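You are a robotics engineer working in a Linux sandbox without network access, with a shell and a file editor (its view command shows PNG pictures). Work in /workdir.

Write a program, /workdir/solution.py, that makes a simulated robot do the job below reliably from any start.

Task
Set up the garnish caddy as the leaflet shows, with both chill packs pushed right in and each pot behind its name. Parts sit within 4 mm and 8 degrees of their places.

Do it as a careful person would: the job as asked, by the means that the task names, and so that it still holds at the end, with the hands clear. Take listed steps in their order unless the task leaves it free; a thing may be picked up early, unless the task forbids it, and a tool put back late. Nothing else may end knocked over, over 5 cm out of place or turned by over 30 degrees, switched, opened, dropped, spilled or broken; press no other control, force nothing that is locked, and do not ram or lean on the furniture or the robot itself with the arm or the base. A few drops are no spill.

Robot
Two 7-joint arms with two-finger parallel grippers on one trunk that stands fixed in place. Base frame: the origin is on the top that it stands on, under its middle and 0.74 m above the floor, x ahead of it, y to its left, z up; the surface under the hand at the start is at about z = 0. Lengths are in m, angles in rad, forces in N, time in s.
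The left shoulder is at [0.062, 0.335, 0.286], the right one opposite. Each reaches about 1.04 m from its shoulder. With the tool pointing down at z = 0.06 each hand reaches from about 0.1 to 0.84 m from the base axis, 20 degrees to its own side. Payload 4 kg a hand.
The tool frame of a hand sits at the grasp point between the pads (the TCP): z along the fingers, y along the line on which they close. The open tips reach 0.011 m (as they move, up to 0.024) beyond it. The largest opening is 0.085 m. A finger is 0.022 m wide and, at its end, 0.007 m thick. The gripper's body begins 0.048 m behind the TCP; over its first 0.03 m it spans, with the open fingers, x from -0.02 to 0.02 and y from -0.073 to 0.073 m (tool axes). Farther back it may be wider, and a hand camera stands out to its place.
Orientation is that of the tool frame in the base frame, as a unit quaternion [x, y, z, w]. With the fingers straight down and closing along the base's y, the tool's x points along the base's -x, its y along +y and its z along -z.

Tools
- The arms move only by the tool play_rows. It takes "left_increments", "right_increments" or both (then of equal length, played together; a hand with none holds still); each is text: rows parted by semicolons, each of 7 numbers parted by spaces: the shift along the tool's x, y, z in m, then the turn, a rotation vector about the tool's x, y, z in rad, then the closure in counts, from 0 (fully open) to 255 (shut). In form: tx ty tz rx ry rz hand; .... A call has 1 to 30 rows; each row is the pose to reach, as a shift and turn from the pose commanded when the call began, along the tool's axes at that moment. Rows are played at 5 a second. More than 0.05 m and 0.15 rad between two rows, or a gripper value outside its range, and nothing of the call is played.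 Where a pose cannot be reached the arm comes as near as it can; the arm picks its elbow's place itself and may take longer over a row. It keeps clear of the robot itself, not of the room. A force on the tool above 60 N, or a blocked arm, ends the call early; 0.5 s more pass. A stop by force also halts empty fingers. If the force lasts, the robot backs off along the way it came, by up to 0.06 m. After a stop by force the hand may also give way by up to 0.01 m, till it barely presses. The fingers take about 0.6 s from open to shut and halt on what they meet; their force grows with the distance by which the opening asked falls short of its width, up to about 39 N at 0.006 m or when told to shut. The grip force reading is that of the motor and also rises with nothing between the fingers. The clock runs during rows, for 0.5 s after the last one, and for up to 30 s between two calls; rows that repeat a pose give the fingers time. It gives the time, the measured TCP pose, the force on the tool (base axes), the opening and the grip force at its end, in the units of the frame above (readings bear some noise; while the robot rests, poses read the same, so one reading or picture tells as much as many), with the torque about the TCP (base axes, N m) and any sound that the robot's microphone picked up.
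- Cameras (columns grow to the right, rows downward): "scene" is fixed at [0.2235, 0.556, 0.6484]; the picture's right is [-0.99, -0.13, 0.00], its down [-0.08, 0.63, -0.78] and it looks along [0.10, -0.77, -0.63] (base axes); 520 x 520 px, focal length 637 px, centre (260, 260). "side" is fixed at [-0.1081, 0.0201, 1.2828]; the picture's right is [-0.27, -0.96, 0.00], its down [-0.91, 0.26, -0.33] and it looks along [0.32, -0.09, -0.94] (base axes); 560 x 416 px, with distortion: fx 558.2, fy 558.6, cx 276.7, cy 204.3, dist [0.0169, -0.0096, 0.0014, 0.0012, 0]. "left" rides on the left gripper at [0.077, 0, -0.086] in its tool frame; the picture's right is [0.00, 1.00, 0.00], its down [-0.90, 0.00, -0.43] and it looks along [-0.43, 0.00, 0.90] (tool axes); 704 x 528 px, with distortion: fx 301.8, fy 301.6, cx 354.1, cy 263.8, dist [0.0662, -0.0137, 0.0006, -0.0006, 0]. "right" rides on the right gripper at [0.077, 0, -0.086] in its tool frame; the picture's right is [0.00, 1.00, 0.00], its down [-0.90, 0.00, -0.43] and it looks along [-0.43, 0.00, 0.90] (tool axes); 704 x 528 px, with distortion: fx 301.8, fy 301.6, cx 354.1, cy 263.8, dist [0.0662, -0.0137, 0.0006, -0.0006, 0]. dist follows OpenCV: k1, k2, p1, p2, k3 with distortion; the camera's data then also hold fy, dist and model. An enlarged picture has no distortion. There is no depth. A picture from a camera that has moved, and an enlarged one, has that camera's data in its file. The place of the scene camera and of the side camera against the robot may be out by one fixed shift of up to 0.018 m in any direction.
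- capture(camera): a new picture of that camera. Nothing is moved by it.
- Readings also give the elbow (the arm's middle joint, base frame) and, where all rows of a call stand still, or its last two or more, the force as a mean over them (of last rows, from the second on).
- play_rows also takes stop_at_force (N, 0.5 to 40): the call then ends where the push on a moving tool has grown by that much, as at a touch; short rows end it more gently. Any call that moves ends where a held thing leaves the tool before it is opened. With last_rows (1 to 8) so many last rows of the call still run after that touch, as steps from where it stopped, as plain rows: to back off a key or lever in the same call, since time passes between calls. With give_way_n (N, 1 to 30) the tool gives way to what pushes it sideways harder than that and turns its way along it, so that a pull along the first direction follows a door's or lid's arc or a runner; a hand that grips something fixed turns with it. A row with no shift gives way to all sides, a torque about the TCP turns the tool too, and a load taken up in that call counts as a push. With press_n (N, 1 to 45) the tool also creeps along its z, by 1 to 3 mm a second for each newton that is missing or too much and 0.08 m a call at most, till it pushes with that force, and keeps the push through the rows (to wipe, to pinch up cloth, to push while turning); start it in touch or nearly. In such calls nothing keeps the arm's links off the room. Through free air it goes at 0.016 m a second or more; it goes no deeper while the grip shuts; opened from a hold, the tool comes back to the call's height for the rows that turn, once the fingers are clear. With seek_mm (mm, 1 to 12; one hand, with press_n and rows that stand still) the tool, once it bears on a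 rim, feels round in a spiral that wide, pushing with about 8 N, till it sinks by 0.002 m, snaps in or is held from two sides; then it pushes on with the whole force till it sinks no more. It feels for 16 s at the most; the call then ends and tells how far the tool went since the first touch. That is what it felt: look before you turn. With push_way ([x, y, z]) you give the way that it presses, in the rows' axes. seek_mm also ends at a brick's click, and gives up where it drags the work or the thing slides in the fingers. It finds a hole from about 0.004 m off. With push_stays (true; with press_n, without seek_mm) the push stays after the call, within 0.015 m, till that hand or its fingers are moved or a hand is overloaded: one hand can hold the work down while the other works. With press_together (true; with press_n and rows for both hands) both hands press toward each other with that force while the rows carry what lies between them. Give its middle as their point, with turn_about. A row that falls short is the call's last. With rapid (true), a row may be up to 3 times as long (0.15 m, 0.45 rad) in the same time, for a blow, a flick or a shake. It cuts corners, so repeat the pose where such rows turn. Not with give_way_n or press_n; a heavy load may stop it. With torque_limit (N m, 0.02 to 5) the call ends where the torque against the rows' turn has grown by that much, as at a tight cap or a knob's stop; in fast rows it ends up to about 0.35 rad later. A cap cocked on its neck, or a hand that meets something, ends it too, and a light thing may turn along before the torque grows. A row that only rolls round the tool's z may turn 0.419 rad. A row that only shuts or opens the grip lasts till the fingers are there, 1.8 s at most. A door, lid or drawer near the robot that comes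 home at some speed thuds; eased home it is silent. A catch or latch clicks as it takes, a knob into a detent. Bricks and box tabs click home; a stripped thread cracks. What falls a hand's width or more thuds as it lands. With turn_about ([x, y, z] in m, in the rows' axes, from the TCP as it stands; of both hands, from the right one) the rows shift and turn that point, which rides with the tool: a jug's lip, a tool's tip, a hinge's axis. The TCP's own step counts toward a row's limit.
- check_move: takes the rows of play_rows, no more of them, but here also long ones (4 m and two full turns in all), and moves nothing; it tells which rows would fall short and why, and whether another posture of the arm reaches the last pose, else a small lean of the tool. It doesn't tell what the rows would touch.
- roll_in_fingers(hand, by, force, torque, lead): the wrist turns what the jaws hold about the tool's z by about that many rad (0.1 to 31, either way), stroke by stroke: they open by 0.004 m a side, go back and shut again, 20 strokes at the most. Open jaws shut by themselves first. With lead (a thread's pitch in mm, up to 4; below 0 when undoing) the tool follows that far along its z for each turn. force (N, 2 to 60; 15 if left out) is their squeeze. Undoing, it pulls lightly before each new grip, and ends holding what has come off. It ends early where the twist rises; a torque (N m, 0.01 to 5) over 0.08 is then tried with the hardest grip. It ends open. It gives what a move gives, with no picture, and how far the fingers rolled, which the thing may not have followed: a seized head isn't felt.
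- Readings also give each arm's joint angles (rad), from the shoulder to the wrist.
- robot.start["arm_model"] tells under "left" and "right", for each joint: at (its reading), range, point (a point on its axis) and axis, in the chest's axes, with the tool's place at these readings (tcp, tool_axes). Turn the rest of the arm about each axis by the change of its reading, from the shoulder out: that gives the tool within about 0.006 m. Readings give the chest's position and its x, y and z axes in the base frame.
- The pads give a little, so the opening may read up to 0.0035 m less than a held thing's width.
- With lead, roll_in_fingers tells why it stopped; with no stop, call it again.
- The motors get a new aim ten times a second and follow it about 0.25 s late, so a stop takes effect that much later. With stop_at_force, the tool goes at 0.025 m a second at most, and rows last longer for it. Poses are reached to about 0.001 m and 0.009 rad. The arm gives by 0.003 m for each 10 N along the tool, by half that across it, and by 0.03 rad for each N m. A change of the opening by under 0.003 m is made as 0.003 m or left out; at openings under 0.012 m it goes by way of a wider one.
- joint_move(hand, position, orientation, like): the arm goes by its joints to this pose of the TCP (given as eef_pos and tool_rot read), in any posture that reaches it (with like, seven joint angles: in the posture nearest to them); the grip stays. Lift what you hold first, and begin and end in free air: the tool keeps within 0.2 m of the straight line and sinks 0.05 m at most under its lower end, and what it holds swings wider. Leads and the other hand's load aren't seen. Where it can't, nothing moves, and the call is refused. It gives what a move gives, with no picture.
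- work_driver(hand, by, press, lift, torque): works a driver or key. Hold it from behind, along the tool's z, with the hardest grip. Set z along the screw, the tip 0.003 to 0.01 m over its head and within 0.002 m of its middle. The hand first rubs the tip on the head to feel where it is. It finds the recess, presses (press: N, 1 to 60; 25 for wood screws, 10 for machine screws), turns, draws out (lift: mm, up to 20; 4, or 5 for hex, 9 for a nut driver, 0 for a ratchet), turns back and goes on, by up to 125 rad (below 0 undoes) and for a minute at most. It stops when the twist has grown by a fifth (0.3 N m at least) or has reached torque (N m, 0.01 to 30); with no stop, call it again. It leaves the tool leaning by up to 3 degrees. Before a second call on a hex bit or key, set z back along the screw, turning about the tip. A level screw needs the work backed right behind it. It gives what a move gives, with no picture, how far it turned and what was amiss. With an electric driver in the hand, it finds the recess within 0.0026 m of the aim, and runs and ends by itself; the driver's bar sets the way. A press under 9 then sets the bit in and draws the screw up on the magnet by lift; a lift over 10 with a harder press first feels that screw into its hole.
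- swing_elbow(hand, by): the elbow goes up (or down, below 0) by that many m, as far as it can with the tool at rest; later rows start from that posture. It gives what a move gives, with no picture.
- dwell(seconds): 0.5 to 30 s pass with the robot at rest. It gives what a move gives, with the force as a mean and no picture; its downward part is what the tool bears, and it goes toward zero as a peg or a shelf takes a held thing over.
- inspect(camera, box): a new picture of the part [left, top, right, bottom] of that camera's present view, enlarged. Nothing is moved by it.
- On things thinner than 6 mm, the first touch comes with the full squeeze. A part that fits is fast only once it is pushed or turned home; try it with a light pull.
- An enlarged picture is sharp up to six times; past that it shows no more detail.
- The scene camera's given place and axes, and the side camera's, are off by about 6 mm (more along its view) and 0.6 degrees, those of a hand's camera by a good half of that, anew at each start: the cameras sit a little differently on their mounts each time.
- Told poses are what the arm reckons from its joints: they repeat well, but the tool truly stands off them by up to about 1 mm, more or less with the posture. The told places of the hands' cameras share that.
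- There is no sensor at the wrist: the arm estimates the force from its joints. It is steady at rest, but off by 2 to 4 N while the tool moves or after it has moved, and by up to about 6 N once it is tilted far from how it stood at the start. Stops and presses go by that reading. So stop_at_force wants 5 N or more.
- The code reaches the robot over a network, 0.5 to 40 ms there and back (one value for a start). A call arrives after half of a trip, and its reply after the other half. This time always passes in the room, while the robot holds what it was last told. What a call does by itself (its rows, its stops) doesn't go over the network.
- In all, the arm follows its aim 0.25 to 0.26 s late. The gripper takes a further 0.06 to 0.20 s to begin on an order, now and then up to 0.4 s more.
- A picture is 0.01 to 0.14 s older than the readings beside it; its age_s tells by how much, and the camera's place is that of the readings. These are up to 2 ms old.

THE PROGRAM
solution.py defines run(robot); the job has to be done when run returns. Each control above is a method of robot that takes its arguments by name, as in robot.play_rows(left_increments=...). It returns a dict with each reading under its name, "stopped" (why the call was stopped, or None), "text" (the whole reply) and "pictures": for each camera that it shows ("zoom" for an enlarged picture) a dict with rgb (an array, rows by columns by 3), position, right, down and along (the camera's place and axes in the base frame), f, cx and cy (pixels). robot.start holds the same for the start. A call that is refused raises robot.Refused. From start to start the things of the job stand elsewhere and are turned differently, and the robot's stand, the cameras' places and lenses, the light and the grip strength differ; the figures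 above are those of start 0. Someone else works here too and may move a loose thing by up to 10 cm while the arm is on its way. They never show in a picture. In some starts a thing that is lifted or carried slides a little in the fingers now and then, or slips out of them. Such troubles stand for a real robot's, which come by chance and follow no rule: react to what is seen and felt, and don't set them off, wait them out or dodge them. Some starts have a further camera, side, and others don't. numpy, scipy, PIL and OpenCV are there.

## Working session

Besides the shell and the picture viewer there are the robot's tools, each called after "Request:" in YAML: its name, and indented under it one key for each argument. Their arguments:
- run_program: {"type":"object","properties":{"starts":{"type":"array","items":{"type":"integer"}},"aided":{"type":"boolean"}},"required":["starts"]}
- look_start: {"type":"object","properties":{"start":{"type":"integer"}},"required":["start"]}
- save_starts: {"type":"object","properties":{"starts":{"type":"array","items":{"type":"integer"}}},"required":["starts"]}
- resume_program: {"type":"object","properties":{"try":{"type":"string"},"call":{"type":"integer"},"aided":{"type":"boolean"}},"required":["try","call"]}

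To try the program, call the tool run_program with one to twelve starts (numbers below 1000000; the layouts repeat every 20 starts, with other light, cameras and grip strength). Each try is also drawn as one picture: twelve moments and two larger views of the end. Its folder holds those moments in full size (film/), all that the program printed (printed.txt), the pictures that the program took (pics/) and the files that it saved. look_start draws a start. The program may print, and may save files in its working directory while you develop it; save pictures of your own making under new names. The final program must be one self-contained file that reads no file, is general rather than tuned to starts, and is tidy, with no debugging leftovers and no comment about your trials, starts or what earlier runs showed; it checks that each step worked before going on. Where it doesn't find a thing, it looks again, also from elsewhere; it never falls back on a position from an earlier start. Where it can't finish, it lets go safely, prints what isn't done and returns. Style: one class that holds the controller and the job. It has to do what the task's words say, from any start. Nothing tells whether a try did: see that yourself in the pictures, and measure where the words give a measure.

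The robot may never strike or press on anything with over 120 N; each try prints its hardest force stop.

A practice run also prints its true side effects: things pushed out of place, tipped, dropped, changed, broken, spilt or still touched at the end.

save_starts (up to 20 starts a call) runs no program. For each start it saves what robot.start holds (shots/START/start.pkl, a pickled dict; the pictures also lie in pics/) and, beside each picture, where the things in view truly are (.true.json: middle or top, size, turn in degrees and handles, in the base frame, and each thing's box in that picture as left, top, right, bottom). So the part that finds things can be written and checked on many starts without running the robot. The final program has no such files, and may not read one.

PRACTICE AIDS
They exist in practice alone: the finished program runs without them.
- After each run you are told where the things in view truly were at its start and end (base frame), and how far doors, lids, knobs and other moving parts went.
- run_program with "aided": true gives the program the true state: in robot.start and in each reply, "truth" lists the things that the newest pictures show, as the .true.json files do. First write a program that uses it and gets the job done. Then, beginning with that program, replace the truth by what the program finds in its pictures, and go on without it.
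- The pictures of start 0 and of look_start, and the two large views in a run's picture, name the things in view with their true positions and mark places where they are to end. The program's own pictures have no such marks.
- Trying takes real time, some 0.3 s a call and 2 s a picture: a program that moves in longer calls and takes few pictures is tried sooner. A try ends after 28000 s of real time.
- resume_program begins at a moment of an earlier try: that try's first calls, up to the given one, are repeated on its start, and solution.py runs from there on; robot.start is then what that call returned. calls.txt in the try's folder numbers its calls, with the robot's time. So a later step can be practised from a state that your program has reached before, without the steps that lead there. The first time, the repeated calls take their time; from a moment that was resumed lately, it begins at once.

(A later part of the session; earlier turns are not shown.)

```bash
cd /workdir; sed -n 421,900p src/a_head.py
```

```text
                 **on_sides(24, [frame(yaw=a) for a in (0, 90, 180, 270)]), **grip(48, 32))


def cup_shape():
    mix = np.array([1.0, 0.0, -1.0]) / 65
    tube = outline(circle(14.75), 0, 46, mix, 3, (0, 0.6))
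    edges = [sample for sample in tube if sample[0][2] < 46] + face(circle(14.9), 46, mix)
    edges += face(circle(13.6), 46, np.array([0.4, 0.6, 0.0]) / 70, hole=True)
    cup = shape(edges, [box(14.7, 14.7, 0, 68)], ((2, 28), (0.5, 1), (35, 260)), (0, 0, 23, 18),
                skin=np.array([[x, y, z] for x, y in circle(14.7) for z in range(0, 69, 4)]),
                pinches=[pinch(29.3, 2, 23, z=23, yaw=a) for a in range(0, 180, 15)], mouth=(8, 46),
                **on_sides(14.7, [frame(yaw=a) for a in range(0, 360, 15)]), **grip(29.3, 22))
    cup.fallen = with_edges(cup, tube)
    return cup


def divider_shape():
    """Between the fingers its top mirrors the dark hand, and little but its corners shows."""
    corners, mix = [], np.ones(3) / 55
    for side in (-1, 1):
        out, y = np.array([0, side, 0]), side * 28.85
        corners += edge([-0.6, y, 44], [0.6, y, 44], out, UP, -METAL, 0.2, (1, 0, 0))
        corners += edge([-0.9, y, 44], [0.9, y, 44], UP, out, mix, 0.3, (0, 0.4, 1))
        corners += edge([-0.6, y, 0], [0.6, y, 0], out, -UP, mix, 0.25, (1, 0.7, 1))
        for x in (-1.3, 1.3):
            corners += edge([x, y, 20], [x, y, 44], out, [np.sign(x), 0, 0], mix, 8, (1, 0, 1))
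    divider = shape(face(rounded(1.3, 29), 44, METAL, 2, least=3), [box(1.3, 29, 0, 44)],
                    ((-40, 320), (0, 0.3), (110, 400)), (0, 0, 22, 24),
                    pinches=[pinch(2.6, 29, 22, z=22, yaw=90), pinch(58, 1.3, 22, z=22),
                             pinch(44, 1.3, 29, z=22, roll=90)],
                    stands=[frame(), frame(z=44, roll=180)],
                    **on_sides(1.3, [frame(), frame(yaw=180)]), **grip(2.6, 24, yaw=90))
    divider.in_hand = with_edges(divider, corners)
    plate = []
    for start, end, out in sides_of(rounded(29, 22, y=22), 0):
        start, end, out = (vector[[2, 0, 1]] for vector in (start, end, out))
        for side in np.array([[-1.0, 0, 0], [1.0, 0, 0]]):
            ends = start + 1.3 * side, end + 1.3 * side
            plate += edge(*ends, out, side, mix / 2, 4, (0, 0.3, 1))
            plate += edge(*ends, out, side, mix / 2, 4, (1, 0, 1))
    divider.fallen = with_edges(divider, plate)
    return divider


def hood_shape():
    edges = face(rounded(113.5, 33), 38, np.array([-0.2, 0.8, 0.2]) / 25, 4)
    edges += outline(circle(10.6), 38, 58, np.array([0.7, 0.3, -1.0]) / 90, 5, [0])
    boxes = walls(113.5, 33, 3, 0, 38) + [box(113.5, 33, 35, 38), box(10.5, 10.5, 38, 59)]
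    return shape(edges, boxes, ((25, 58), (0.5, 1), (50, 400)), (0, 0, 55, 11), opaque=False,
                 pinches=[pinch(22, 4, 9, z=50, yaw=a) for a in (0, 90)],
                 turns=[frame(), frame(yaw=180)], **grip(22, 42, yaw=90, play=4))


def block_shape():
    ridges = [box(40, half, 5, 20, y=side * y) for side in (-1, 1)
              for half, y in ((15.4, 17.5), (6.45, 43.55))]
    return shape(outline(rounded(40, 50), 0, 20, np.array([1.0, 0.0, -1.0]) / 70),
                 [box(40, 50, 0, 5)] + ridges, ((18, 45), (0.25, 0.62), (80, 260)), (0, 0, 15, 45),
                 turns=[frame(), frame(yaw=180)])


def board_shape():
    return shape(face(rounded(290, 160), 0, np.array([-1.0, 0.0, 1.0]) / 70, 10),
                 [box(290, 160, -99, 0)], ((-40, 320), (0, 0.2), (50, 140)), (0, 0, 0, 200))


SHAPES = {
    'caddy': caddy_shape(), 'chill pack': pack_shape(), 'divider': divider_shape(),
    'cherry pot': pot_shape(np.array([1.0, -1.0, 0.0]) / 90, (-20, 6), (0.42, 1), (45, 300)),
    'olive pot': pot_shape(np.array([-0.6, 1.0, -0.4]) / 50, (60, 150), (0.35, 1), (35, 260)),
    'lemon pot': pot_shape(np.array([0.3, 0.7, -1.0]) / 130, (38, 62), (0.45, 1), (100, 400)),
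    'onion pot': pot_shape(np.array([0.2, 0.3, 0.5]) / 70, (-40, 320), (0, 0.25), (130, 400)),
    'pick cup': cup_shape(), 'hood': hood_shape(), 'block': block_shape(), 'board': board_shape()}


# ---------------------------------------------------------------- pictures
# A view holds a picture, balanced so that the board reads (100, 100, 100), with its camera.

ON_TOP = np.array([20, 20, 0.4, 0.03, 0.03, 20])
IN_SLOT = np.array([0.6, 10, 0.4, 0.03, 0.03, 0.6])
FREE = np.array([20, 20, 10, 1, 1, 10])
LOOSE = np.full(6, 20.0)
FIXED = np.full(6, 0.01)
OPEN = 0.11


def project(view, points):
    """Pixel places of points; far outside the picture where the camera can't see them."""
    local = apply(inv(view.camera), points)
    depth = np.maximum(local[..., 2], 1e-3)
    x, y = local[..., 0] / depth, local[..., 1] / depth
    square = x * x + y * y
    k1, k2, p1, p2 = view.dist[:4]
    gain = 1 + k1 * square + k2 * square ** 2
    pixels = np.stack([x * gain + 2 * p1 * x * y + p2 * (square + 2 * x * x),
                       y * gain + 2 * p2 * x * y + p1 * (square + 2 * y * y)], -1)
    return np.where(square[..., None] < 2.6, pixels * view.focus + view.centre, -1e3)


def colours(view, points):
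    """Colours seen at points, NaN outside the picture."""
    pixels = project(view, points).astype(np.float32)
    if not pixels.size:
        return np.zeros(pixels.shape[:-1] + (3,), np.float32)
    rows = pixels.reshape(-1, pixels.shape[-2], 2)
    found = cv2.remap(view.rgb, rows, None, cv2.INTER_LINEAR, borderValue=(np.nan,) * 3)
    return found.reshape(pixels.shape[:-1] + (3,))


def tinted(rgb, tint):
    hsv = cv2.cvtColor(np.nan_to_num(rgb).reshape(1, -1, 3), cv2.COLOR_RGB2HSV).reshape(rgb.shape)
    hsv[..., 0] = (hsv[..., 0] + 40) % 360 - 40
    low, high = np.array(tint).T
    return ((hsv >= low) & (hsv <= high)).all(-1)


def in_sight(view, points, blockers):
    """Which points are in the picture and behind none of the blockers (pose, boxes)."""
    pixels = project(view, points)
    seen = ((pixels > 2) & (pixels < np.array(view.rgb.shape[1::-1]) - 3)).all(-1)
    for pose, boxes in [(view.tool, finger_boxes(view.opening))] + blockers:
        seen[seen] = ~shaded(points[seen], view.camera[:3, 3], pose, boxes)
    return seen


def edges_seen(view, shape, pose, blockers):
    """Places, outward directions and colour mixes of the edge samples that should show, and
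    their share of those that face the camera."""
    points = apply(pose, shape.edges[:, 0])
    along, first, second = (shape.edges[:, k] @ pose[:3, :3].T for k in (1, 2, 3))
    always, bevel, mirror = shape.edges[:, 5].T[..., None]
    ray = unit(view.camera[:3, 3] - points)
    facing = np.where(always[:, 0], dot(first, ray) > 0.15,
                      (dot(first, ray) > 0) != (dot(second, ray) > 0))
    facing &= norm(np.cross(along, ray), axis=1) > 0.25
    outward = unit(np.cross(along, ray))
    outward *= np.sign(dot(outward, second + first * (1 - always)))[:, None]
    points += bevel * (outward - first - second)
    seen = facing.copy()
    own = [(pose, shape.boxes)] if shape is SHAPES['caddy'] else []
    seen[facing] = in_sight(view, points[facing], blockers + own)
    mixes = np.c_[shape.edges[:, 4], mirror]
    return points[seen], outward[seen], mixes[seen], seen.sum() / max(facing.sum(), 1)


def contrast(change, mixes):
    """How strongly changes of colour, from outside to inside, speak for edges."""
    weighted = np.nan_to_num(change) * mixes[..., :3]
    return np.where(mixes[..., 3], np.abs(weighted).sum(-1), weighted.sum(-1))


def match(view, points, outward, mixes, reach):
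    """For each edge sample: how far out the edge is seen, its strength, and a pixel's size."""
    pixel = norm(points - view.camera[:3, 3], axis=1) / view.focus[0]
    step = np.maximum(reach / 10, 0.55 * pixel)
    places = np.arange(-15, 16)
    line = points[:, None] + (step[:, None] * places)[..., None] * outward[:, None]
    taps = np.arange(-4, 5)
    kernel = -taps * np.exp(-0.5 * (taps / 1.4) ** 2)
    windows = np.lib.stride_tricks.sliding_window_view(colours(view, line), len(taps), axis=1)
    drop = contrast(windows @ kernel / kernel[:4].sum(), mixes[:, None])
    before, here, after = drop[:, :-2], drop[:, 1:-1], drop[:, 2:]
    offsets = step[:, None] * places[5:-5]
    nearness = np.exp(-(offsets / np.maximum(reach, 2 * pixel)[:, None]) ** 2)
    merit = np.sqrt(np.clip(here, 0, 1.5)) * nearness * ((here >= before) & (here > after))
    best = np.arange(len(points)), merit.argmax(1)
    bend = np.minimum(before[best] - 2 * here[best] + after[best], -1e-6)
    between = np.clip(0.5 * (before[best] - after[best]) / bend, -1, 1)
    return offsets[best] + between * step, here[best] * (merit[best] > 0), pixel


def fit(views, shape, pose, blockers, spread, reach=6.0, axes=np.eye(3), prior=None):
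    """Fit a pose to the edges in views. spread is how far it may be expected to shift along and
    turn about the axes. Gives the pose, the share of the edges in sight that were found
    (support), and the share that was in sight."""
    prior = pose if prior is None else prior
    stiffness = np.diag(1 / np.square(spread))
    reaches = [max(reach * 0.7 ** k, 0.9) for k in range(int(np.log(reach / 0.9) / 0.357) + 4)]
    for reach in reaches:
        slopes, offsets, weights, found, shares = [], [], [], [], []
        middle = apply(pose, shape.middle)
        for view in views:
            points, outward, mixes, share = edges_seen(view, shape, pose, blockers)
            offset, strength, pixel = match(view, points, outward, mixes, reach)
            slopes.append(np.c_[outward @ axes,
                                np.radians(np.cross(points - middle, outward)) @ axes])
            offsets.append(offset)
            weights.append(np.clip((strength - 0.08) / 0.25, 0, 1) / (0.25 + pixel ** 2))
            found.append((strength > 0.15) & (np.abs(offset) < 0.5 + 0.9 * pixel))
            shares.append(share)
        slopes, offsets, weights, found = map(np.concatenate, (slopes, offsets, weights, found))
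        if len(found) < 8:
            return Record(pose=prior, support=0.0, share=0.0)
        away = np.r_[(middle - apply(prior, shape.middle)) @ axes,
                     difference(pose, prior)[1] @ axes]
        change = np.zeros(6)
        for scale in reach * np.array([0.6, 0.3, 0.2]):
            trust = weights / (1 + ((offsets - slopes @ change) / scale) ** 2) / max(reach, 1)
            change = np.linalg.solve(slopes.T @ (slopes * trust[:, None]) + stiffness,
                                     slopes.T @ (trust * offsets) - stiffness @ away)
        pose = turned(pose, axes @ change[3:])
        pose = shifted(pose, middle + axes @ change[:3] - apply(pose, shape.middle))
    return Record(pose=pose, support=found.mean(), share=max(shares))


def scan(views, shape, poses, shifts, blockers, width):
    """Try all the poses with all the shifts; gives (score, pose) for each pose, best first."""
    results = []
    for pose in poses:
        score = np.zeros(len(shifts))
        for view in views:
            points, outward, mixes, _ = edges_seen(view, shape, pose, blockers)
            every = slice(None, None, len(points) // (70 if len(views) == 1 else 30) + 1)
            points, outward, mixes = points[every] + shifts[:, None], outward[every], mixes[every]
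            if len(outward) >= 8:
                change = (colours(view, points - width * outward)
                          - colours(view, points + width * outward))
                score += np.clip(contrast(change, mixes), -0.2, 0.6).mean(1)
        if score.any():
            results.append((score.max(), shifted(pose, shifts[score.argmax()])))
    return sorted(results, key=lambda result: -result[0])


def slid_pose(views, shape, pose, blockers):
    """Fit a held thing, which is still at pose unless it has sunk or swung between the pads."""
    tool = views[0].tool
    pivot, axes = tool @ frame(z=tip_reach(views[0].opening) - 8), tool[:3, :3]
    best, starts = fit(views, shape, pose, blockers, FIXED, 0.9), [pose]
    if best.support < 0.8:
        swung = [pivot @ frame(yaw=yaw, pitch=pitch) @ inv(pivot) @ pose
                 for pitch in range(-30, 31, 3)
                 for yaw in (range(-12, 13, 2) if shape.play > 1 else [0])]
        for poses, across in ([pose], [0]), (swung, [0]), (swung, np.arange(-8, 9, 2)):
            shifts = grid(across, np.arange(2.4 * shape.half.min() + 16)) @ [axes[:, 0], -UP]
            starts += [start for _, start in scan(views[:1], shape, poses, shifts, blockers, 1.2)[:2]]
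    merit, spread = best.support + 0.08, np.array([1, 0.5, 5, 0.3, 8, shape.play])
    for start in starts:
        found = fit(views, shape, start, blockers, spread, 2, axes)
        shift, turn = difference(found.pose @ inv(pose) @ pivot, pivot)
        doubt = 0.02 * (norm(shift[:2]) + max(0, shift[2])) + 0.003 * norm(shift) + 0.01 * norm(turn)
        if found.support - doubt > merit:
            best, merit = found, found.support - doubt
    return best


def patches(view, shape, height, region, blockers, count=4):
    """Places at a height, within region (pose, half sizes), where the shape's tint shows."""
    pose, (half_x, half_y) = region
    xs, ys = np.arange(-half_x, half_x, 3), np.arange(-half_y, half_y, 3)
    points = apply(pose, grid(xs, ys, [0]))
    points[:, 2] = height
    mask = tinted(colours(view, points.reshape(len(xs), len(ys), 3)), shape.tint).ravel()
    mask[mask] = in_sight(view, points[mask], blockers)
    mask = mask.reshape(len(xs), len(ys)).astype(np.float32)
    sigma = shape.patch[3] / 3
    blob = (cv2.GaussianBlur(mask, (0, 0), 0.6 * sigma, borderType=cv2.BORDER_CONSTANT)
            - 0.6 * cv2.GaussianBlur(mask, (0, 0), 1.4 * sigma, borderType=cv2.BORDER_CONSTANT))
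    peaks = np.flatnonzero((blob == cv2.dilate(blob, np.ones((9, 9)))) & (blob > 0.1))
    return points[sorted(peaks, key=lambda k: -blob.flat[k])[:count]]


def tint_share(view, shape, pose, blockers):
    """How much of the thing's patch shows its tint."""
    radius = min(shape.patch[3], 30) * 0.6
    points = apply(pose, grid(*[np.linspace(-radius, radius, 7)] * 2, [0]) + shape.patch[:3])
    points = points[in_sight(view, points, blockers)]
    return tinted(colours(view, points), shape.tint).mean() if len(points) else 0.0


def search(view, shape, region, blockers, level=BOARD_TOP):
    """All likely poses of a shape that rests at a level, best first."""
    stride = min(15.0, np.degrees(7 / shape.radius))
    reach = min(0.5 * shape.patch[3], 30)
    shifts = grid(*[np.arange(-reach, reach + 1, 3)] * 2, [0])
    results = []
    for place in patches(view, shape, level + shape.patch[2], region, blockers):
        poses = [frame(*place, yaw) @ frame(*-shape.patch[:3])
                 for yaw in np.arange(0, 360 / len(shape.turns), stride)]
        for _, pose in scan([view], shape, poses, shifts, blockers, 2.5)[:2]:
            found = fit([view], shape, pose, blockers, ON_TOP, 5)
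            found.merit = (found.support * min(1, found.share / 0.6)
                           * min(1, tint_share(view, shape, found.pose, blockers) / 0.4))
            found.level, found.holder = level, None
            if not shape.mouth or openness([view], shape, found.pose, blockers) >= OPEN:
                results.append(found)
    return sorted(results, key=lambda found: -found.merit)


def openness(views, shape, pose, blockers):
    """How restless the colours are where the thing's mouth should be; closed faces are even."""
    half, height = shape.mouth
    points = apply(pose, grid(*[np.linspace(-half, half, 9)] * 2, [height]))
    values = []
    for view in views:
        facing = unit(view.camera[:3, 3] - points[40]) @ pose[:3, 2]
        if facing > 0.17 and (seen := in_sight(view, points, blockers)).mean() > 0.5:
            rgb = np.where(seen[:, None], colours(view, points), np.nan).reshape(9, 9, 3)
            bends = [np.abs(np.diff(rgb, 2, axis)).ravel() for axis in (0, 1)]
            values.append(np.nanmean(np.concatenate(bends)) / np.nanmean(rgb))
    return np.median(values) if values else OPEN


def lump_poses(views, shape, around, solids):
    """Rough poses of a tinted thing that may lie any way up, where all views show its tint."""
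    span = np.arange(-220, 221, 5)
    points = grid(around[0] + span, around[1] + span, np.arange(5, 126, 5))
    votes = [np.where(np.isnan(rgb[..., 0]), 0.55, tinted(rgb, shape.tint))
             for rgb in (colours(view, points.reshape(len(span) ** 2, -1, 3)) for view in views)]
    hull = np.mean(votes, axis=0).ravel() ** 4
    for pose, boxes in solids:
        likely = np.flatnonzero(hull > 0.1)
        hull[likely[gap_to(points[likely], pose, boxes) < 3]] = 0
    hull = gaussian_filter(hull.reshape(len(span), len(span), -1), min(shape.patch[3], 27) / 10,
                           mode='constant')
    peaks = np.flatnonzero((hull == maximum_filter(hull, 9)) & (hull > 0.5 * hull.max()))
    turns = [frame(yaw=way, pitch=tilt) @ frame(yaw=yaw - way)
             for tilt in range(0, 91 if shape.mouth else 37, 18)
             for way in np.linspace(0, 360, int(19 * np.sin(np.radians(tilt))) + 1, endpoint=False)
             for yaw in np.arange(0, 360 / len(shape.turns), 15 if shape.radius < 50 else 10)]
    shifts = grid([-6, -3, 0, 3, 6], [-6, -3, 0, 3, 6], [-12, -6, 0, 6, 12])
    for peak in sorted(peaks, key=lambda k: -hull.flat[k])[:3]:
        poses = [frame(*points[peak]) @ turn @ frame(*-shape.patch[:3]) for turn in turns]
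        yield [pose for _, pose in scan(views, shape, poses, shifts, [], 3)[:5]]


def doubled(directions):
    """Directions in a picture as unit vectors that are the same for both ways along a line."""
    angles = 2 * np.arctan2(directions[..., 1], directions[..., 0])
    return np.stack([np.cos(angles), np.sin(angles)], -1)


def line_view(view):
    """A view that holds, in place of colours, the directions of its straight edges; with the rays
    to the ends of the long ones."""
    grey = np.clip(18 * np.sqrt(view.rgb.mean(-1)), 0, 255).astype(np.uint8)
    lines = cv2.createLineSegmentDetector(quant=1.0).detect(grey)[0].reshape(-1, 2, 2)
    lengths = norm(lines[:, 0] - lines[:, 1], axis=1)
    canvas = np.zeros(view.rgb.shape, np.float32)
    for line in lines[[k for k in lengths.argsort() if lengths[k] > 9]]:
        cv2.line(canvas, *line.round().astype(int).tolist(),
                 (*doubled(line[1] - line[0]).tolist(), 1), 3)
    flat = (lines[lengths > 18].reshape(-1, 1, 2) - view.centre) / view.focus
    flat = cv2.undistortPoints(flat, np.eye(3), np.asarray(view.dist))[:, 0]
    rays = np.c_[flat, np.ones(len(flat))].reshape(-1, 2, 3) @ view.camera[:3, :3].T
    return Record(**{**vars(view), 'rgb': cv2.GaussianBlur(canvas, (0, 0), 0.8), 'rays': rays})


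def line_scores(line_views, starts, ends):
    """How well the views show edges along straight lines."""
    points = starts[:, None] + np.linspace(0.08, 0.92, 7)[:, None] * (ends - starts)[:, None]
    score = 0
    for view in line_views:
        way = doubled(project(view, ends) - project(view, starts))[:, None]
        seen = np.nan_to_num(colours(view, points))
        score += np.clip(8 * dot(seen[..., :2], way) - 7 * seen[..., 2], 0, 1).mean(1)
    return score / len(line_views)


def straight_edges(line_views, around, length, solids):
    """Straight edges of about a length, placed in space where the other views show them too."""
    heights, found = grid(*[np.arange(0, 120, 2.5)] * 2)[..., None], []
    for view in line_views:
        eye = view.camera[:3, 3]
        for rays in view.rays:
            ends = eye + rays * (heights - eye[2]) / np.minimum(rays[:, 2:], -1e-3)
            ends = ends[(np.abs(norm(ends[:, 0] - ends[:, 1], axis=1) - length + 2) < 4.5)
                        & (norm(ends.mean(1)[:, :2] - around[:2], axis=1) < 125)]
            if len(ends):
                scores = line_scores(line_views, ends[:, 0], ends[:, 1])
                line = np.linspace(*ends[scores.argmax()], 5)
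                known = np.median(least_gap(line, solids)) < 1.5
                found.append((scores.max() - 0.4 * known, line[[0, -1]]))
    return [line for _, line in sorted(found, key=lambda item: -item[0])[:40]]


def plate_poses(views, shape, around, solids):
    """Rough poses of a divider that has a straight edge in the views for one of its sides."""
    views, results = [line_view(view) for view in views], []
    corners = np.array([[0, -29, 0], [0, 29, 0], [0, 29, 44], [0, -29, 44]])
    for length, side in (58, frame()), (44, frame(roll=90) @ frame(y=29, z=-22)):
        swings = np.array([frame(y=slide, pitch=swing) @ side
                           for slide in (-2.5, 0, 2.5) for swing in range(0, 360, 4)])
        outlines = np.array([apply(swing, corners) for swing in swings])
        for start, end in straight_edges(views, around, length, solids):
            x, y, z = unit(end - start)
            base = frame(*(start + end) / 2, np.degrees(np.arctan2(-x, y)), 0,
                         np.degrees(np.arcsin(z)))
            points = apply(base, outlines)
            others = np.roll(points, 1, axis=1)
            seen = line_scores(views, points.reshape(-1, 3), others.reshape(-1, 3)).reshape(-1, 4)
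            gaps = least_gap(np.concatenate([(points + others) / 2, points], axis=1), solids)
            seen = np.where(gaps[:, :4] < 0.5, np.minimum(seen, 0.4), seen)
            scores = (np.log(seen + 0.2).sum(1) - 0.5 * np.clip(-gaps - 1.5, 0, 4).sum(1)
                      - 0.3 * np.clip(gaps.min(1) - 5, 0, 10))
            results.append((scores.max(), base @ swings[scores.argmax()]))
    poses = [pose for _, pose in sorted(results, key=lambda result: -result[0])]
    yield poses[:8]
    yield poses[8:24]


def fallen_pose(views, shape, around, solids, blockers, likely):
    """Fit a thing that may lie any way up near a place, resting on the solids; or None.
    The likely poses are tried first."""
    look, best = shape.fallen or shape, Record(merit=0)
    core = np.vstack([(low + high) / 2 + grid(*[np.linspace(-1, 1, 7)] * 3)
                      * np.maximum((high - low) / 2 - 2, 0) for low, high in shape.boxes])

    def judge(pose):
        found = fit(views, look, pose, blockers, LOOSE, 5)
        inner, outer = (least_gap(apply(found.pose, part), solids) for part in (core, shape.skin))
        found.merit = (found.support * min(1, found.share / 0.6) - np.clip(-inner, 0, 2).mean()
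                       - 0.08 * max(0, outer.min() - 3)
                       - norm(found.pose[:2, 3] - around[:2]) / 1500)
        return found

    rough = plate_poses if shape is SHAPES['divider'] else lump_poses
    for poses in itertools.chain([likely], rough(views, look, around, solids)):
        best = max([best, *map(judge, poses)], key=lambda found: found.merit)
        if best.merit > 0.88:
            break
    if best.merit < 0.5:
        return None
    if shape.mouth:
        return max(best.pose, best.pose @ frame(z=2 * shape.patch[2], pitch=180),
                   key=lambda pose: openness(views, shape, pose, blockers))
    return min((best.pose @ stand for stand in shape.stands), key=tilt_of)


def lens_of(shot):
    return {'focus': np.array([shot['f'], shot.get('fy', shot['f'])]),
            'centre': np.array([shot['cx'], shot['cy']]) - 0.5,
            'dist': shot.get('dist', np.zeros(5))}


def solve_mount(sightings):
    """The correction to a hand camera's told place that makes all its sightings of the caddy
    (told camera pose, caddy pose seen from it) agree; also the caddy's pose and the misfits."""
    corners = grid([-100, 100], [-27, 27], [LINER_TOP])
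    seen = [(told, apply(inv(told) @ pose, corners)) for told, pose in sightings]

    def misfit(x):
        mount, caddy = frame(*x[:6]), apply(frame(x[6], x[7], BOARD_TOP, x[8]), corners)
        return np.ravel([apply(told @ mount, local) - caddy for told, local in seen])

    first = sightings[0][1]
    best = least_squares(lambda x: np.r_[misfit(x), x[:3] / 20, x[3:6] / 2],
                         np.r_[np.zeros(6), first[:2, 3], yaw_of(first)], loss='soft_l1')
    x = best.x
    worst = np.abs(misfit(x)).reshape(len(seen), -1).max(1)
    return frame(*x[:6]), frame(x[6], x[7], BOARD_TOP, x[8]), worst
```

```bash
cd /workdir; sed -n 1,480p src/b_job.py
```

```text
# ---------------------------------------------------------------- the job

POTS = ('cherry pot', 'olive pot', 'lemon pot', 'onion pot')
SWATCHES = unit(np.array([[170, 45, 45], [60, 130, 60], [210, 180, 40], [190, 185, 180]], float))
PARKS = {'left': frame(400, 360, 330, 90) @ DOWN, 'right': frame(630, -345, 550, 180, 60) @ DOWN}
LEAFLET = frame(0, 172, -BOARD_TOP, roll=-36), np.array([box(215, 4, 0, 330)], float)
POST = frame(), np.array([box(50, 45, 0, 700, x=20)], float)
BLOCK_SLOTS = [frame(0, y, 5, 90) for y in (-35, 0, 35)]
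LANE = np.array([box(53, 37, 0, 70, y=-70), box(32, 16, 0, 70, y=-118), box(48, 50, 45, 70, y=-84),
                 box(72, 54, 70, 99, y=-84)], float)
BAY_FLOOR, PACK_HOME, PACK_AT_MOUTH, PACK_STAGED = 6.0, -14.0, -76.5, -83.5
TRAVEL_HEIGHT, SWING_HEIGHT, CLEARANCE = 165.0, 205.0, 18.0
TOUCH = 7.0
NUDGES = [(0, 0), (0, 0.6), (0, -0.6), (0, 1.2), (0, -1.2), (0.8, 0), (-0.8, 0), (1.6, 0), (-1.6, 0)]


class CaddyJob:
    """Finds the things with the hand cameras and works with one hand at a time.

    Whatever goes wrong in a step raises RuntimeError; the step is then begun again from a new
    look at the board."""

    def __init__(self, robot):
        self.robot, self.now = robot, robot.start
        self.arms = {hand: arm_from(robot.start, hand) for hand in HANDS}
        self.parked = {hand: links(arm, posture(arm, PARKS[hand])) for hand, arm in self.arms.items()}
        self.closure = dict.fromkeys(HANDS, 0)
        self.cameras = {}
        for self.hand in HANDS[::-1]:
            shot = robot.start['pictures'][self.hand]
            told = pose_from(shot['position'], np.c_[shot['right'], shot['down'], shot['along']])
            self.cameras[self.hand] = Record(place=inv(self.tool()) @ told, calibrated=False,
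                                             size=np.array(shot['rgb'].shape[1::-1]), white=None,
                                             **lens_of(shot))
        self.held, self.pinches_tried, self.names_read = None, [], False
        kinds = ['caddy', 'block', *POTS, *['chill pack'] * 2, 'pick cup', 'hood', *['divider'] * 3]
        self.things = [Record(kind=kind, shape=SHAPES[kind], pose=None, level=BOARD_TOP, lost=True,
                              askew=False, holder=None) for kind in kinds]
        self.caddy, self.block = self.things[:2]
        self.board = frame(340, -80, BOARD_TOP, -90)
        self.seats = (
            [self.seat('chill pack', frame(x, PACK_HOME, BAY_FLOOR), 0) for x in BAYS[::-1]]
            + [self.seat('divider', frame(x, 0, 28), 28) for x in SLOTS[::-1]]
            + [self.seat(kind, frame(z=28), 44) for kind in POTS]
            + [self.seat('pick cup', frame(RING, 0, 6), 18), self.seat('hood', frame(z=50.3), 22)])

    @staticmethod
    def seat(kind, place, depth):
        """A place in the caddy's frame, with the depth of the close fit that leads to it."""
        return Record(kind=kind, place=place, depth=depth, thing=None, tries=0)

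    # ------------------------------------------------------------ moving

    def tool(self):
        turn = Rotation.from_quat(self.now[self.hand + '_tool_rot'])
        return pose_from(self.now[self.hand + '_eef_pos'], turn.as_matrix())

    def opening(self):
        return self.now[self.hand + '_width'] * 1000

    def play(self, poses, **options):
        """Play tool poses as one call; tells whether a touch ended it."""
        back, rows = inv(self.tool()), []
        for pose in poses:
            shift, turn = difference(back @ pose, np.eye(4))
            numbers = ' '.join(f'{value:.5f}' for value in np.r_[shift / 1000, np.radians(turn)])
            rows.append(f'{numbers} {self.closure[self.hand]}')
        self.now = self.robot.play_rows(**{self.hand + '_increments': '; '.join(rows)}, **options)
        stopped = self.now['stopped'] or ''
        if self.held:
            thing = self.held.thing
            thing.pose = self.tool() @ self.held.grip
            if 'left the tool' in stopped or self.opening() < 0.55 * self.held.width:
                self.held, thing.lost, thing.askew = None, True, True
                raise RuntimeError(f'the {thing.kind} slipped out of the fingers')
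        if stopped and 'as much as was asked' not in stopped:
            raise RuntimeError(stopped)
        if not stopped and norm(difference(poses[-1], self.tool())[0]) > 8:
            raise RuntimeError('the arm fell short')
        return bool(stopped)

    def path(self, start, end, pace):
        roll = self.now[self.hand + '_joint angles'][6]
        return path_of(self.arms[self.hand], roll, start, end, pace)

    def glide(self, end, pace=40.0, rest=0, **options):
        poses = self.path(self.tool(), end, pace)
        for chunk in np.array_split(np.array(poses + [end] * rest), (len(poses) - 1) // 24 + 1):
            if self.play(chunk, **options):
                return True
        return False

    def feel(self, end, pace=2.0):
        """Go toward a pose; tells whether something was touched on the way."""
        return self.glide(end, pace, stop_at_force=TOUCH)

    def settle(self, end):
        """Take up what is left between the tool and a pose close by."""
        for _ in range(3):
            shift, turn = difference(end, self.tool())
            if norm(shift) < 0.25 and norm(turn) < 0.2:
                break
            self.glide(end, 5, rest=1)

    def rise(self, height=TRAVEL_HEIGHT):
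        tool = self.tool()
        if (lift := height - tool[2, 3]) > 3:
            gentle = self.path(tool, shifted(tool, UP * min(lift, 24)), 8)
            self.play(gentle + self.path(gentle[-1], shifted(tool, UP * lift), 30) + [
                shifted(tool, UP * lift)] * 2)

    def travel(self, end, *later):
        """Move the hand over everything; by the joints, to a posture that suits the later poses,
        where rows would let the elbow wander or have done so."""
        high = self.high(end)
        joints = posture(self.arms[self.hand], high, *later)
        if joints is not None:
            change = np.abs(joints - self.now[self.hand + '_joint angles'])
            if change[0] + 1.5 * change[2] > 0.55 or (change[4:] > [0.5, 0.7, 1.2]).any():
                self.rise(SWING_HEIGHT)
                with contextlib.suppress(self.robot.Refused):
                    self.now = self.robot.joint_move(
                        hand=self.hand, position=(high[:3, 3] / 1000).tolist(), like=joints.tolist(),
                        orientation=Rotation.from_matrix(high[:3, :3]).as_quat().tolist())
        self.rise(TRAVEL_HEIGHT - 10)
        shift, turn = difference(end, self.tool())
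        if norm(shift) > 1.5 or norm(turn) > 1:
            self.glide(end, rest=2)

    @staticmethod
    def high(tool):
        return shifted(tool, UP * max(0, SWING_HEIGHT - tool[2, 3]))

    def set_opening(self, opening):
        self.closure[self.hand] = int(np.clip((85.3 - opening) / 0.335, 0, 255))

    def work_fingers(self, opening):
        self.set_opening(opening)
        self.play([self.tool()] * 3)

    def take_hand(self, hand):
        """Park the hand at work and go on with this one."""
        if hand != self.hand:
            self.travel(PARKS[self.hand])
            self.hand = hand
        if not self.cameras[hand].calibrated:
            self.calibrate()

    # ------------------------------------------------------------ looking

    def blockers(self, but=None):
        return [(thing.pose, thing.shape.boxes) for thing in self.things
                if thing is not but and not thing.lost and thing.shape.opaque]

    def picture(self, around=None):
        """A view from the hand at work, enlarged around some points if they are given."""
        eye, tool = self.cameras[self.hand], self.tool()
        eye.camera = tool @ eye.place
        if around is None:
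            shot = self.robot.capture(camera=self.hand)['pictures'][self.hand]
        else:
            pixels = np.clip(project(eye, around), 0, eye.size)
            low, high = pixels.min(0), pixels.max(0)
            half = np.clip((high - low) / 2 + 14, eye.size / 14, eye.size / 2)
            middle = np.clip((low + high) / 2, half, eye.size - half)
            window = [int(value) for value in np.r_[middle - half, middle + half]]
            shot = self.robot.inspect(camera=self.hand, box=window)['pictures']['zoom']
        view = Record(rgb=cv2.GaussianBlur(shot['rgb'].astype(np.float32), (0, 0), 0.6),
                      camera=eye.camera, tool=tool, opening=self.opening(), **lens_of(shot))
        if around is None or eye.white is None:
            eye.white = self.board_colour(view, eye.white)
        view.rgb *= 100 / eye.white
        return view

    def board_colour(self, view, before):
        spots = apply(self.board, grid(np.arange(-275, 276, 10), np.arange(-145, 146, 10), [0]))
        things = [(thing.pose, thing.shape.boxes) for thing in self.things if not thing.lost]
        greys = colours(view, spots[in_sight(view, spots, things)])
        if len(greys) > 40:
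            greys = greys[tinted(greys, ((-40, 320), (0, 0.35), (40, 200)))]
        if len(greys) > 40:
            return np.median(greys, axis=0)
        return np.median(view.rgb, axis=(0, 1)) if before is None else before

    def relocate(self, thing, pose):
        """Note a thing's new pose; what it holds goes with it."""
        for other in self.things:
            if other.holder is thing:
                other.pose = pose @ inv(thing.pose) @ other.pose
        if thing is self.block and thing.pose is None:
            for divider, slot in zip(self.things[-3:], BLOCK_SLOTS):
                divider.pose, divider.level = pose @ slot, BOARD_TOP + slot[2, 3]
                divider.holder, divider.lost = thing, False
        thing.pose, thing.lost = pose, False

    def refit(self, thing, views, reach=5.0, shape=None):
        """Fit a thing that rests about where it was."""
        prior = shifted(thing.pose, UP * (thing.level - thing.pose[2, 3]))
        spread = IN_SLOT if thing.holder is self.block else np.minimum(ON_TOP, reach / 2)
        return fit(views, shape or thing.shape, thing.pose, self.blockers(thing), spread, reach,
                   prior[:3, :3], prior)

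    def is_taken(self, thing, pose):
        """Whether another thing is known to be where this one seems to be."""
        middle = apply(pose, [thing.shape.middle])
        return any(gap_to(middle, other.pose, other.shape.boxes)[0] < 1 for other in self.things
                   if other is not thing and not other.lost)

    def candidates(self, thing, view):
        blockers = self.blockers(thing)
        if thing.kind != 'divider':
            return search(view, thing.shape, (self.board, (300, 170)), blockers)
        results = []
        for slot in [] if self.block.lost else BLOCK_SLOTS:
            pose = self.block.pose @ slot
            shifts = grid([-1, 0, 1], np.arange(-14, 15, 2), [0]) @ pose[:3, :3].T
            for _, pose in scan([view], thing.shape, [pose], shifts, blockers, 1.4):
                found = fit([view], thing.shape, pose, blockers, IN_SLOT, 3, pose[:3, :3])
                found.merit, found.holder = found.support * min(1, found.share / 0.6), self.block
                found.level = BOARD_TOP + slot[2, 3]
                results.append(found)
        return sorted(results, key=lambda found: -found.merit)

    def update(self, thing, view):
        """Follow a thing in a view, or find it anew; tells whether it was seen."""
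        expected, needed = False, 0.6
        if not thing.lost:
            found = self.refit(thing, [view])
            expected = found.share > 0.55
            if expected and found.support > 0.85:
                self.relocate(thing, found.pose)
                return True
            needed = max(0.65, found.support + 0.18) if expected else 0.8
        for other in self.candidates(thing, view):
            if other.merit >= needed and not self.is_taken(thing, other.pose):
                self.relocate(thing, other.pose)
                thing.level, thing.holder = other.level, other.holder
                return True
        if expected and found.support > 0.55:
            self.relocate(thing, found.pose)
            return True
        if expected and tint_share(view, thing.shape, thing.pose, self.blockers(thing)) < 0.3:
            thing.lost = True
        return False

    def look(self, wanted=None):
        """Take a picture and note where the loose, upright things are. A divider shows well only
        from over it; like what sits in the caddy, it is left alone unless it is wanted."""
        view = self.picture()
        view.seen = [thing for thing in self.things if not thing.askew
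                     and (thing is wanted or thing.lost
                          or not (thing.holder or thing.kind == 'divider'))
                     and self.update(thing, view)]
        return view

    def can_look(self, hand, tool):
        joints = self.reach(hand, tool)
        return joints is not None and joints[1] > 0.05 and self.room(tool, None, 85) > 5

    def viewpoint(self, origin, x, y, z, yaws):
        """Move to look from over a place, with the first of the yaws that the arm can take."""
        for yaw in yaws:
            if self.can_look(self.hand, tool := origin @ frame(x, y, z, yaw) @ DOWN):
                self.travel(tool)
                return True
        return False

    def views_round(self, place):
        """Views of a place from over it and from all sides, by the hand that gets more of them."""
        stands = {hand: [] for hand in HANDS}
        eyes = [frame(*place[:2], 205) @ frame(40)] + [
            frame(*place[:2], 170, way) @ frame(130) for way in (270, 0, 90, 180, 315, 45, 135, 225)]
        for hand, eye in itertools.product(HANDS, eyes):
            tools = (eye @ frame(yaw=180 + yaw) @ frame(77) @ DOWN for yaw in (0, 40, -40, 75, -75))
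            if len(stands[hand]) < 5:
                stands[hand] += itertools.islice((t for t in tools if self.can_look(hand, t)), 1)
        self.take_hand(max(HANDS, key=lambda hand: len(stands[hand]) + 1.5 * (hand == self.hand)))
        views = []
        for tool in stands[self.hand]:
            self.set_opening(85.3)
            self.travel(tool)
            views.append(self.look())
        return views

    def hunt(self, thing):
        """Find a thing that may lie any way up: near its last place, or else anywhere."""
        shape, likely = thing.shape, []
        thing.lost = thing.askew = True
        places = list(apply(self.board, grid([-200, 0, 200], [-90, 70], [0])))
        if thing.pose is not None:
            likely, last = [thing.pose], apply(thing.pose, shape.middle)
            places = [last] + sorted(places, key=lambda place: norm(place - last))
        if thing.kind == 'divider' and not self.block.lost:
            likely += [self.block.pose @ slot for slot in BLOCK_SLOTS]
        for place in places:
            for _ in range(2):
                views = self.views_round(place)
                pose = None if len(views) < 2 else fallen_pose(
                    views, shape, place, self.solids(thing) + [self.floor()],
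                    self.blockers(thing), likely)
                if pose is None:
                    break
                place, before, likely = apply(pose, shape.middle), place, [pose] + likely
                if norm((place - before)[:2]) < 70:
                    return self.note_rest(thing, pose)
        raise RuntimeError(f'the {thing.kind} is not to be seen')

    def note_rest(self, thing, pose):
        """Note the pose in which a thing was found, and whether it stands as things are taken."""
        shape, holder = thing.shape, None
        thing.askew = tilt_of(pose) > 1.5 + np.degrees(3 / shape.radius)
        upright = frame(*apply(pose, shape.middle), yaw_of(pose)) @ frame(*-shape.middle)
        for slot in BLOCK_SLOTS if thing.kind == 'divider' and not self.block.lost else []:
            across, along, height = (inv(self.block.pose @ slot) @ upright)[:3, 3]
            if abs(across) < 3 and abs(along) < 15 and abs(height) < 4 and tilt_of(pose) < 11:
                upright, holder = self.block.pose @ slot @ frame(y=along), self.block
                thing.askew = False
        if not thing.askew:
            pose = upright
        lowest = apply(pose, shape.skin)[:, 2].min()
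        for level in (0, BOARD_TOP, BOARD_TOP + 20):
            if abs(lowest - level) < 2.8 and not (holder or thing.askew and level > BOARD_TOP):
                pose = shifted(pose, UP * (level - lowest))
        thing.pose, thing.level, thing.holder, thing.lost = pose, pose[2, 3], holder, False

    def survey(self):
        """Look over the board, from more and more places while something is missing."""
        for x, y, z, yaws in [(0, -30, 290, [90]), (-130, 0, 200, [90, -90]),
                              (130, 0, 200, [90, -90]), (0, 20, 290, [-90]),
                              (-160, -40, 200, [180, -90]), (160, -40, 200, [0, -90])]:
            self.set_opening(85.3)
            if self.viewpoint(self.board, x, y, z, yaws):
                self.look()
                if not any(thing.lost for thing in self.things):
                    return

    def find_board(self):
        """Find the caddy, and the board under it, before the camera's place is known well."""
        shape = self.caddy.shape
        for x, y, yaw in [(0, -30, 90), (0, 20, -90), (-120, -30, 90), (120, -30, 90)]:
            if not self.viewpoint(self.board, x, y, 290, [yaw]):
                continue
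            view = self.picture()
            rough = search(view, shape, (self.board, (260, 170)), [])[:4]
            fits = [fit([view], shape, found.pose @ frame(yaw=turn), [], FREE, 5)
                    for found in rough for turn in (0, 180)]
            best = max(fits, key=lambda found: found.support * found.share, default=None)
            if best and best.support > 0.65:
                self.relocate(self.caddy, best.pose)
                poses = [frame(*best.pose[:3, 3], turn) for turn in range(-120, -59, 3)]
                shifts = grid(*[np.arange(-120, 121, 6)] * 2, [0])
                board = scan([view], SHAPES['board'], poses, shifts, [], 6)[0][1]
                board = fit([view], SHAPES['board'], board, [], ON_TOP, 10).pose
                self.board = frame(*board[:2, 3], BOARD_TOP, yaw_of(board))
                return
        raise RuntimeError('the caddy is not to be seen')

    def calibrate(self):
        """Find how this hand's camera really sits, from views of the caddy all round."""
        self.set_opening(85.3)
        if self.caddy.lost:
            self.find_board()
        shape, sightings = self.caddy.shape, []
        stands = [(0, -20, 270, 90), (-50, 0, 150, 90), (0, 0, 180, 180), (50, 0, 150, 270),
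                  (0, 0, 180, 0)]
        pose, shifts = self.caddy.pose, grid(*[np.arange(-20, 21, 2)] * 2, [0])
        for x, y, z, yaw in stands:
            if not self.viewpoint(self.caddy.pose, x, y, z, [yaw]):
                continue
            view = self.picture(apply(pose, shape.edges[:, 0]))
            blockers = self.blockers(self.caddy)
            for _, rough in scan([view], shape, [pose], shifts, blockers, 2):
                found = fit([view], shape, rough, blockers, FREE, 5)
                if found.support > 0.65:
                    pose = found.pose
                    sightings.append((view.camera, pose))
        if len(sightings) >= 4:
            mount, pose, misfits = solve_mount(sightings)
            if misfits.max() < 2:
                eye = self.cameras[self.hand]
                eye.place, eye.calibrated = eye.place @ mount, True
                self.relocate(self.caddy, pose)
                return
        self.caddy.lost = True
        raise RuntimeError('the views of the caddy do not agree')

    def read_names(self):
        """Give each pot the cell behind its name, told by the colour beside the name."""
        dots = [-2, 0, 2]
        spots = grid(np.array(CELLS) - 18.7, [-33.6], [38])[:, None] + grid(dots, [0], dots)
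        for y, z in [(-60, 150), (-85, 150), (-45, 180)]:
            if not self.viewpoint(self.caddy.pose, 0, y, z, [90]):
                continue
            self.look()
            points = apply(self.caddy.pose, spots)
            view = self.picture(points.reshape(-1, 3))
            seen = unit(np.median(colours(view, points), axis=1))
            orders = list(itertools.permutations(range(4)))
            errors = [norm(seen[list(order)] - SWATCHES, axis=1).max() for order in orders]
            if min(errors) < 0.2:
                for seat in self.seats:
                    if seat.kind in POTS:
                        cell = orders[np.argmin(errors)][POTS.index(seat.kind)]
                        seat.place = frame(CELLS[cell], 0, 28)
                self.names_read = True
                return
        raise RuntimeError('the names cannot be read')

    # ------------------------------------------------------------ planning

    def obstacles(self, but):
        return [thing for thing in self.things if thing is not but and not thing.lost]

    def solids(self, but):
        return [(thing.pose, thing.shape.boxes) for thing in self.obstacles(but)]

    def floor(self):
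        return self.board, SHAPES['board'].boxes

    def reach(self, hand, *tools):
        """Joint angles that bring a hand to a pose clear of the other, parked arm, and from which
        it gets to the further poses; or None."""
        arm, other = self.arms[hand], self.parked[HANDS[1 - HANDS.index(hand)]]
        joints = posture(arm, *tools)
        clear = joints is not None and cdist(links(arm, joints), other).min() > 115
        return joints if clear else None

    def can_carry(self, hand, start, end):
        """Whether rows take a hand from over one tool pose to over another."""
        start, end = shifted(start, UP * 80), shifted(end, UP * 80)
        joints = self.reach(hand, start)
        return joints is not None and all(
            self.reach(hand, pose) is not None
            for pose in path_of(self.arms[hand], joints[6], start, end, 20)[::-3])

    def room(self, tool, thing, opening):
        """The least gap between a hand and everything but the thing that it handles. It may just
        touch the board or the table."""
        points = apply(tool, hand_skin(opening))
        gaps = [gap_to(points, self.board @ LEAFLET[0], LEAFLET[1]).min() - 10,
                gap_to(points, *POST).min(), points[:, 1].min() - WALL - 20,
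                5 + 10 * least_gap(points, [self.floor()]).min()]
        for other in self.obstacles(thing):
            close = norm(points - apply(other.pose, other.shape.middle), axis=1)
            if (close := close < other.shape.radius + 15).any():
                gaps.append(gap_to(points[close], other.pose, other.shape.boxes).min())
        return min(gaps)

    @staticmethod
    def over(tool):
        return shifted(tool, UP * max(TRAVEL_HEIGHT - tool[2, 3], 80))

    def holds(self, hand, thing, pose, spare):
        """The ways in which a hand can hold a thing at a pose, with their costs."""
        arm, shape, ways = self.arms[hand], thing.shape, []
        for turn in shape.turns:
            tool = pose @ turn @ shape.grip
            joints = self.reach(hand, tool, self.over(tool))
            if joints is not None and (room := self.room(tool, thing, shape.width + spare)) > 1:
                cost = (15 * max(0, 8 - room) + 100 * max(0, abs(joints[6]) - 2.4)
                        + 150 * max(0, 0.45 - joints[1]) + max(0, arm.side * tool[1, 3] - 200))
                ways.append(Record(tool=tool, turn=turn, roll=joints[6], cost=cost))
        return ways

    def plan(self, thing, goal, liked=None):
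        """The best hand and holds to take a thing from where it is to a goal, or None.
        liked is the side on which the camera should be at the goal."""
        plans = []
        for hand in HANDS:
            picks = self.holds(hand, thing, thing.pose, 12)
            places = self.holds(hand, thing, goal, 8) if picks else []
            roll = self.now[hand + '_joint angles'][6]
            for pick, place in itertools.product(picks, places):
                cost = (pick.cost + place.cost + 70 * (hand != self.hand)
                        + 12 * abs(pick.roll - roll) + 14 * abs(place.roll - pick.roll)
                        - (0 if liked is None else 50 * place.tool[:3, 0] @ liked))
                plans.append(Record(hand=hand, pick=pick.tool, place=place.tool, cost=cost,
                                    turn=place.turn @ inv(pick.turn)))
        return next((plan for plan in sorted(plans, key=lambda plan: plan.cost)
                     if self.can_carry(plan.hand, plan.pick, plan.place)), None)
```

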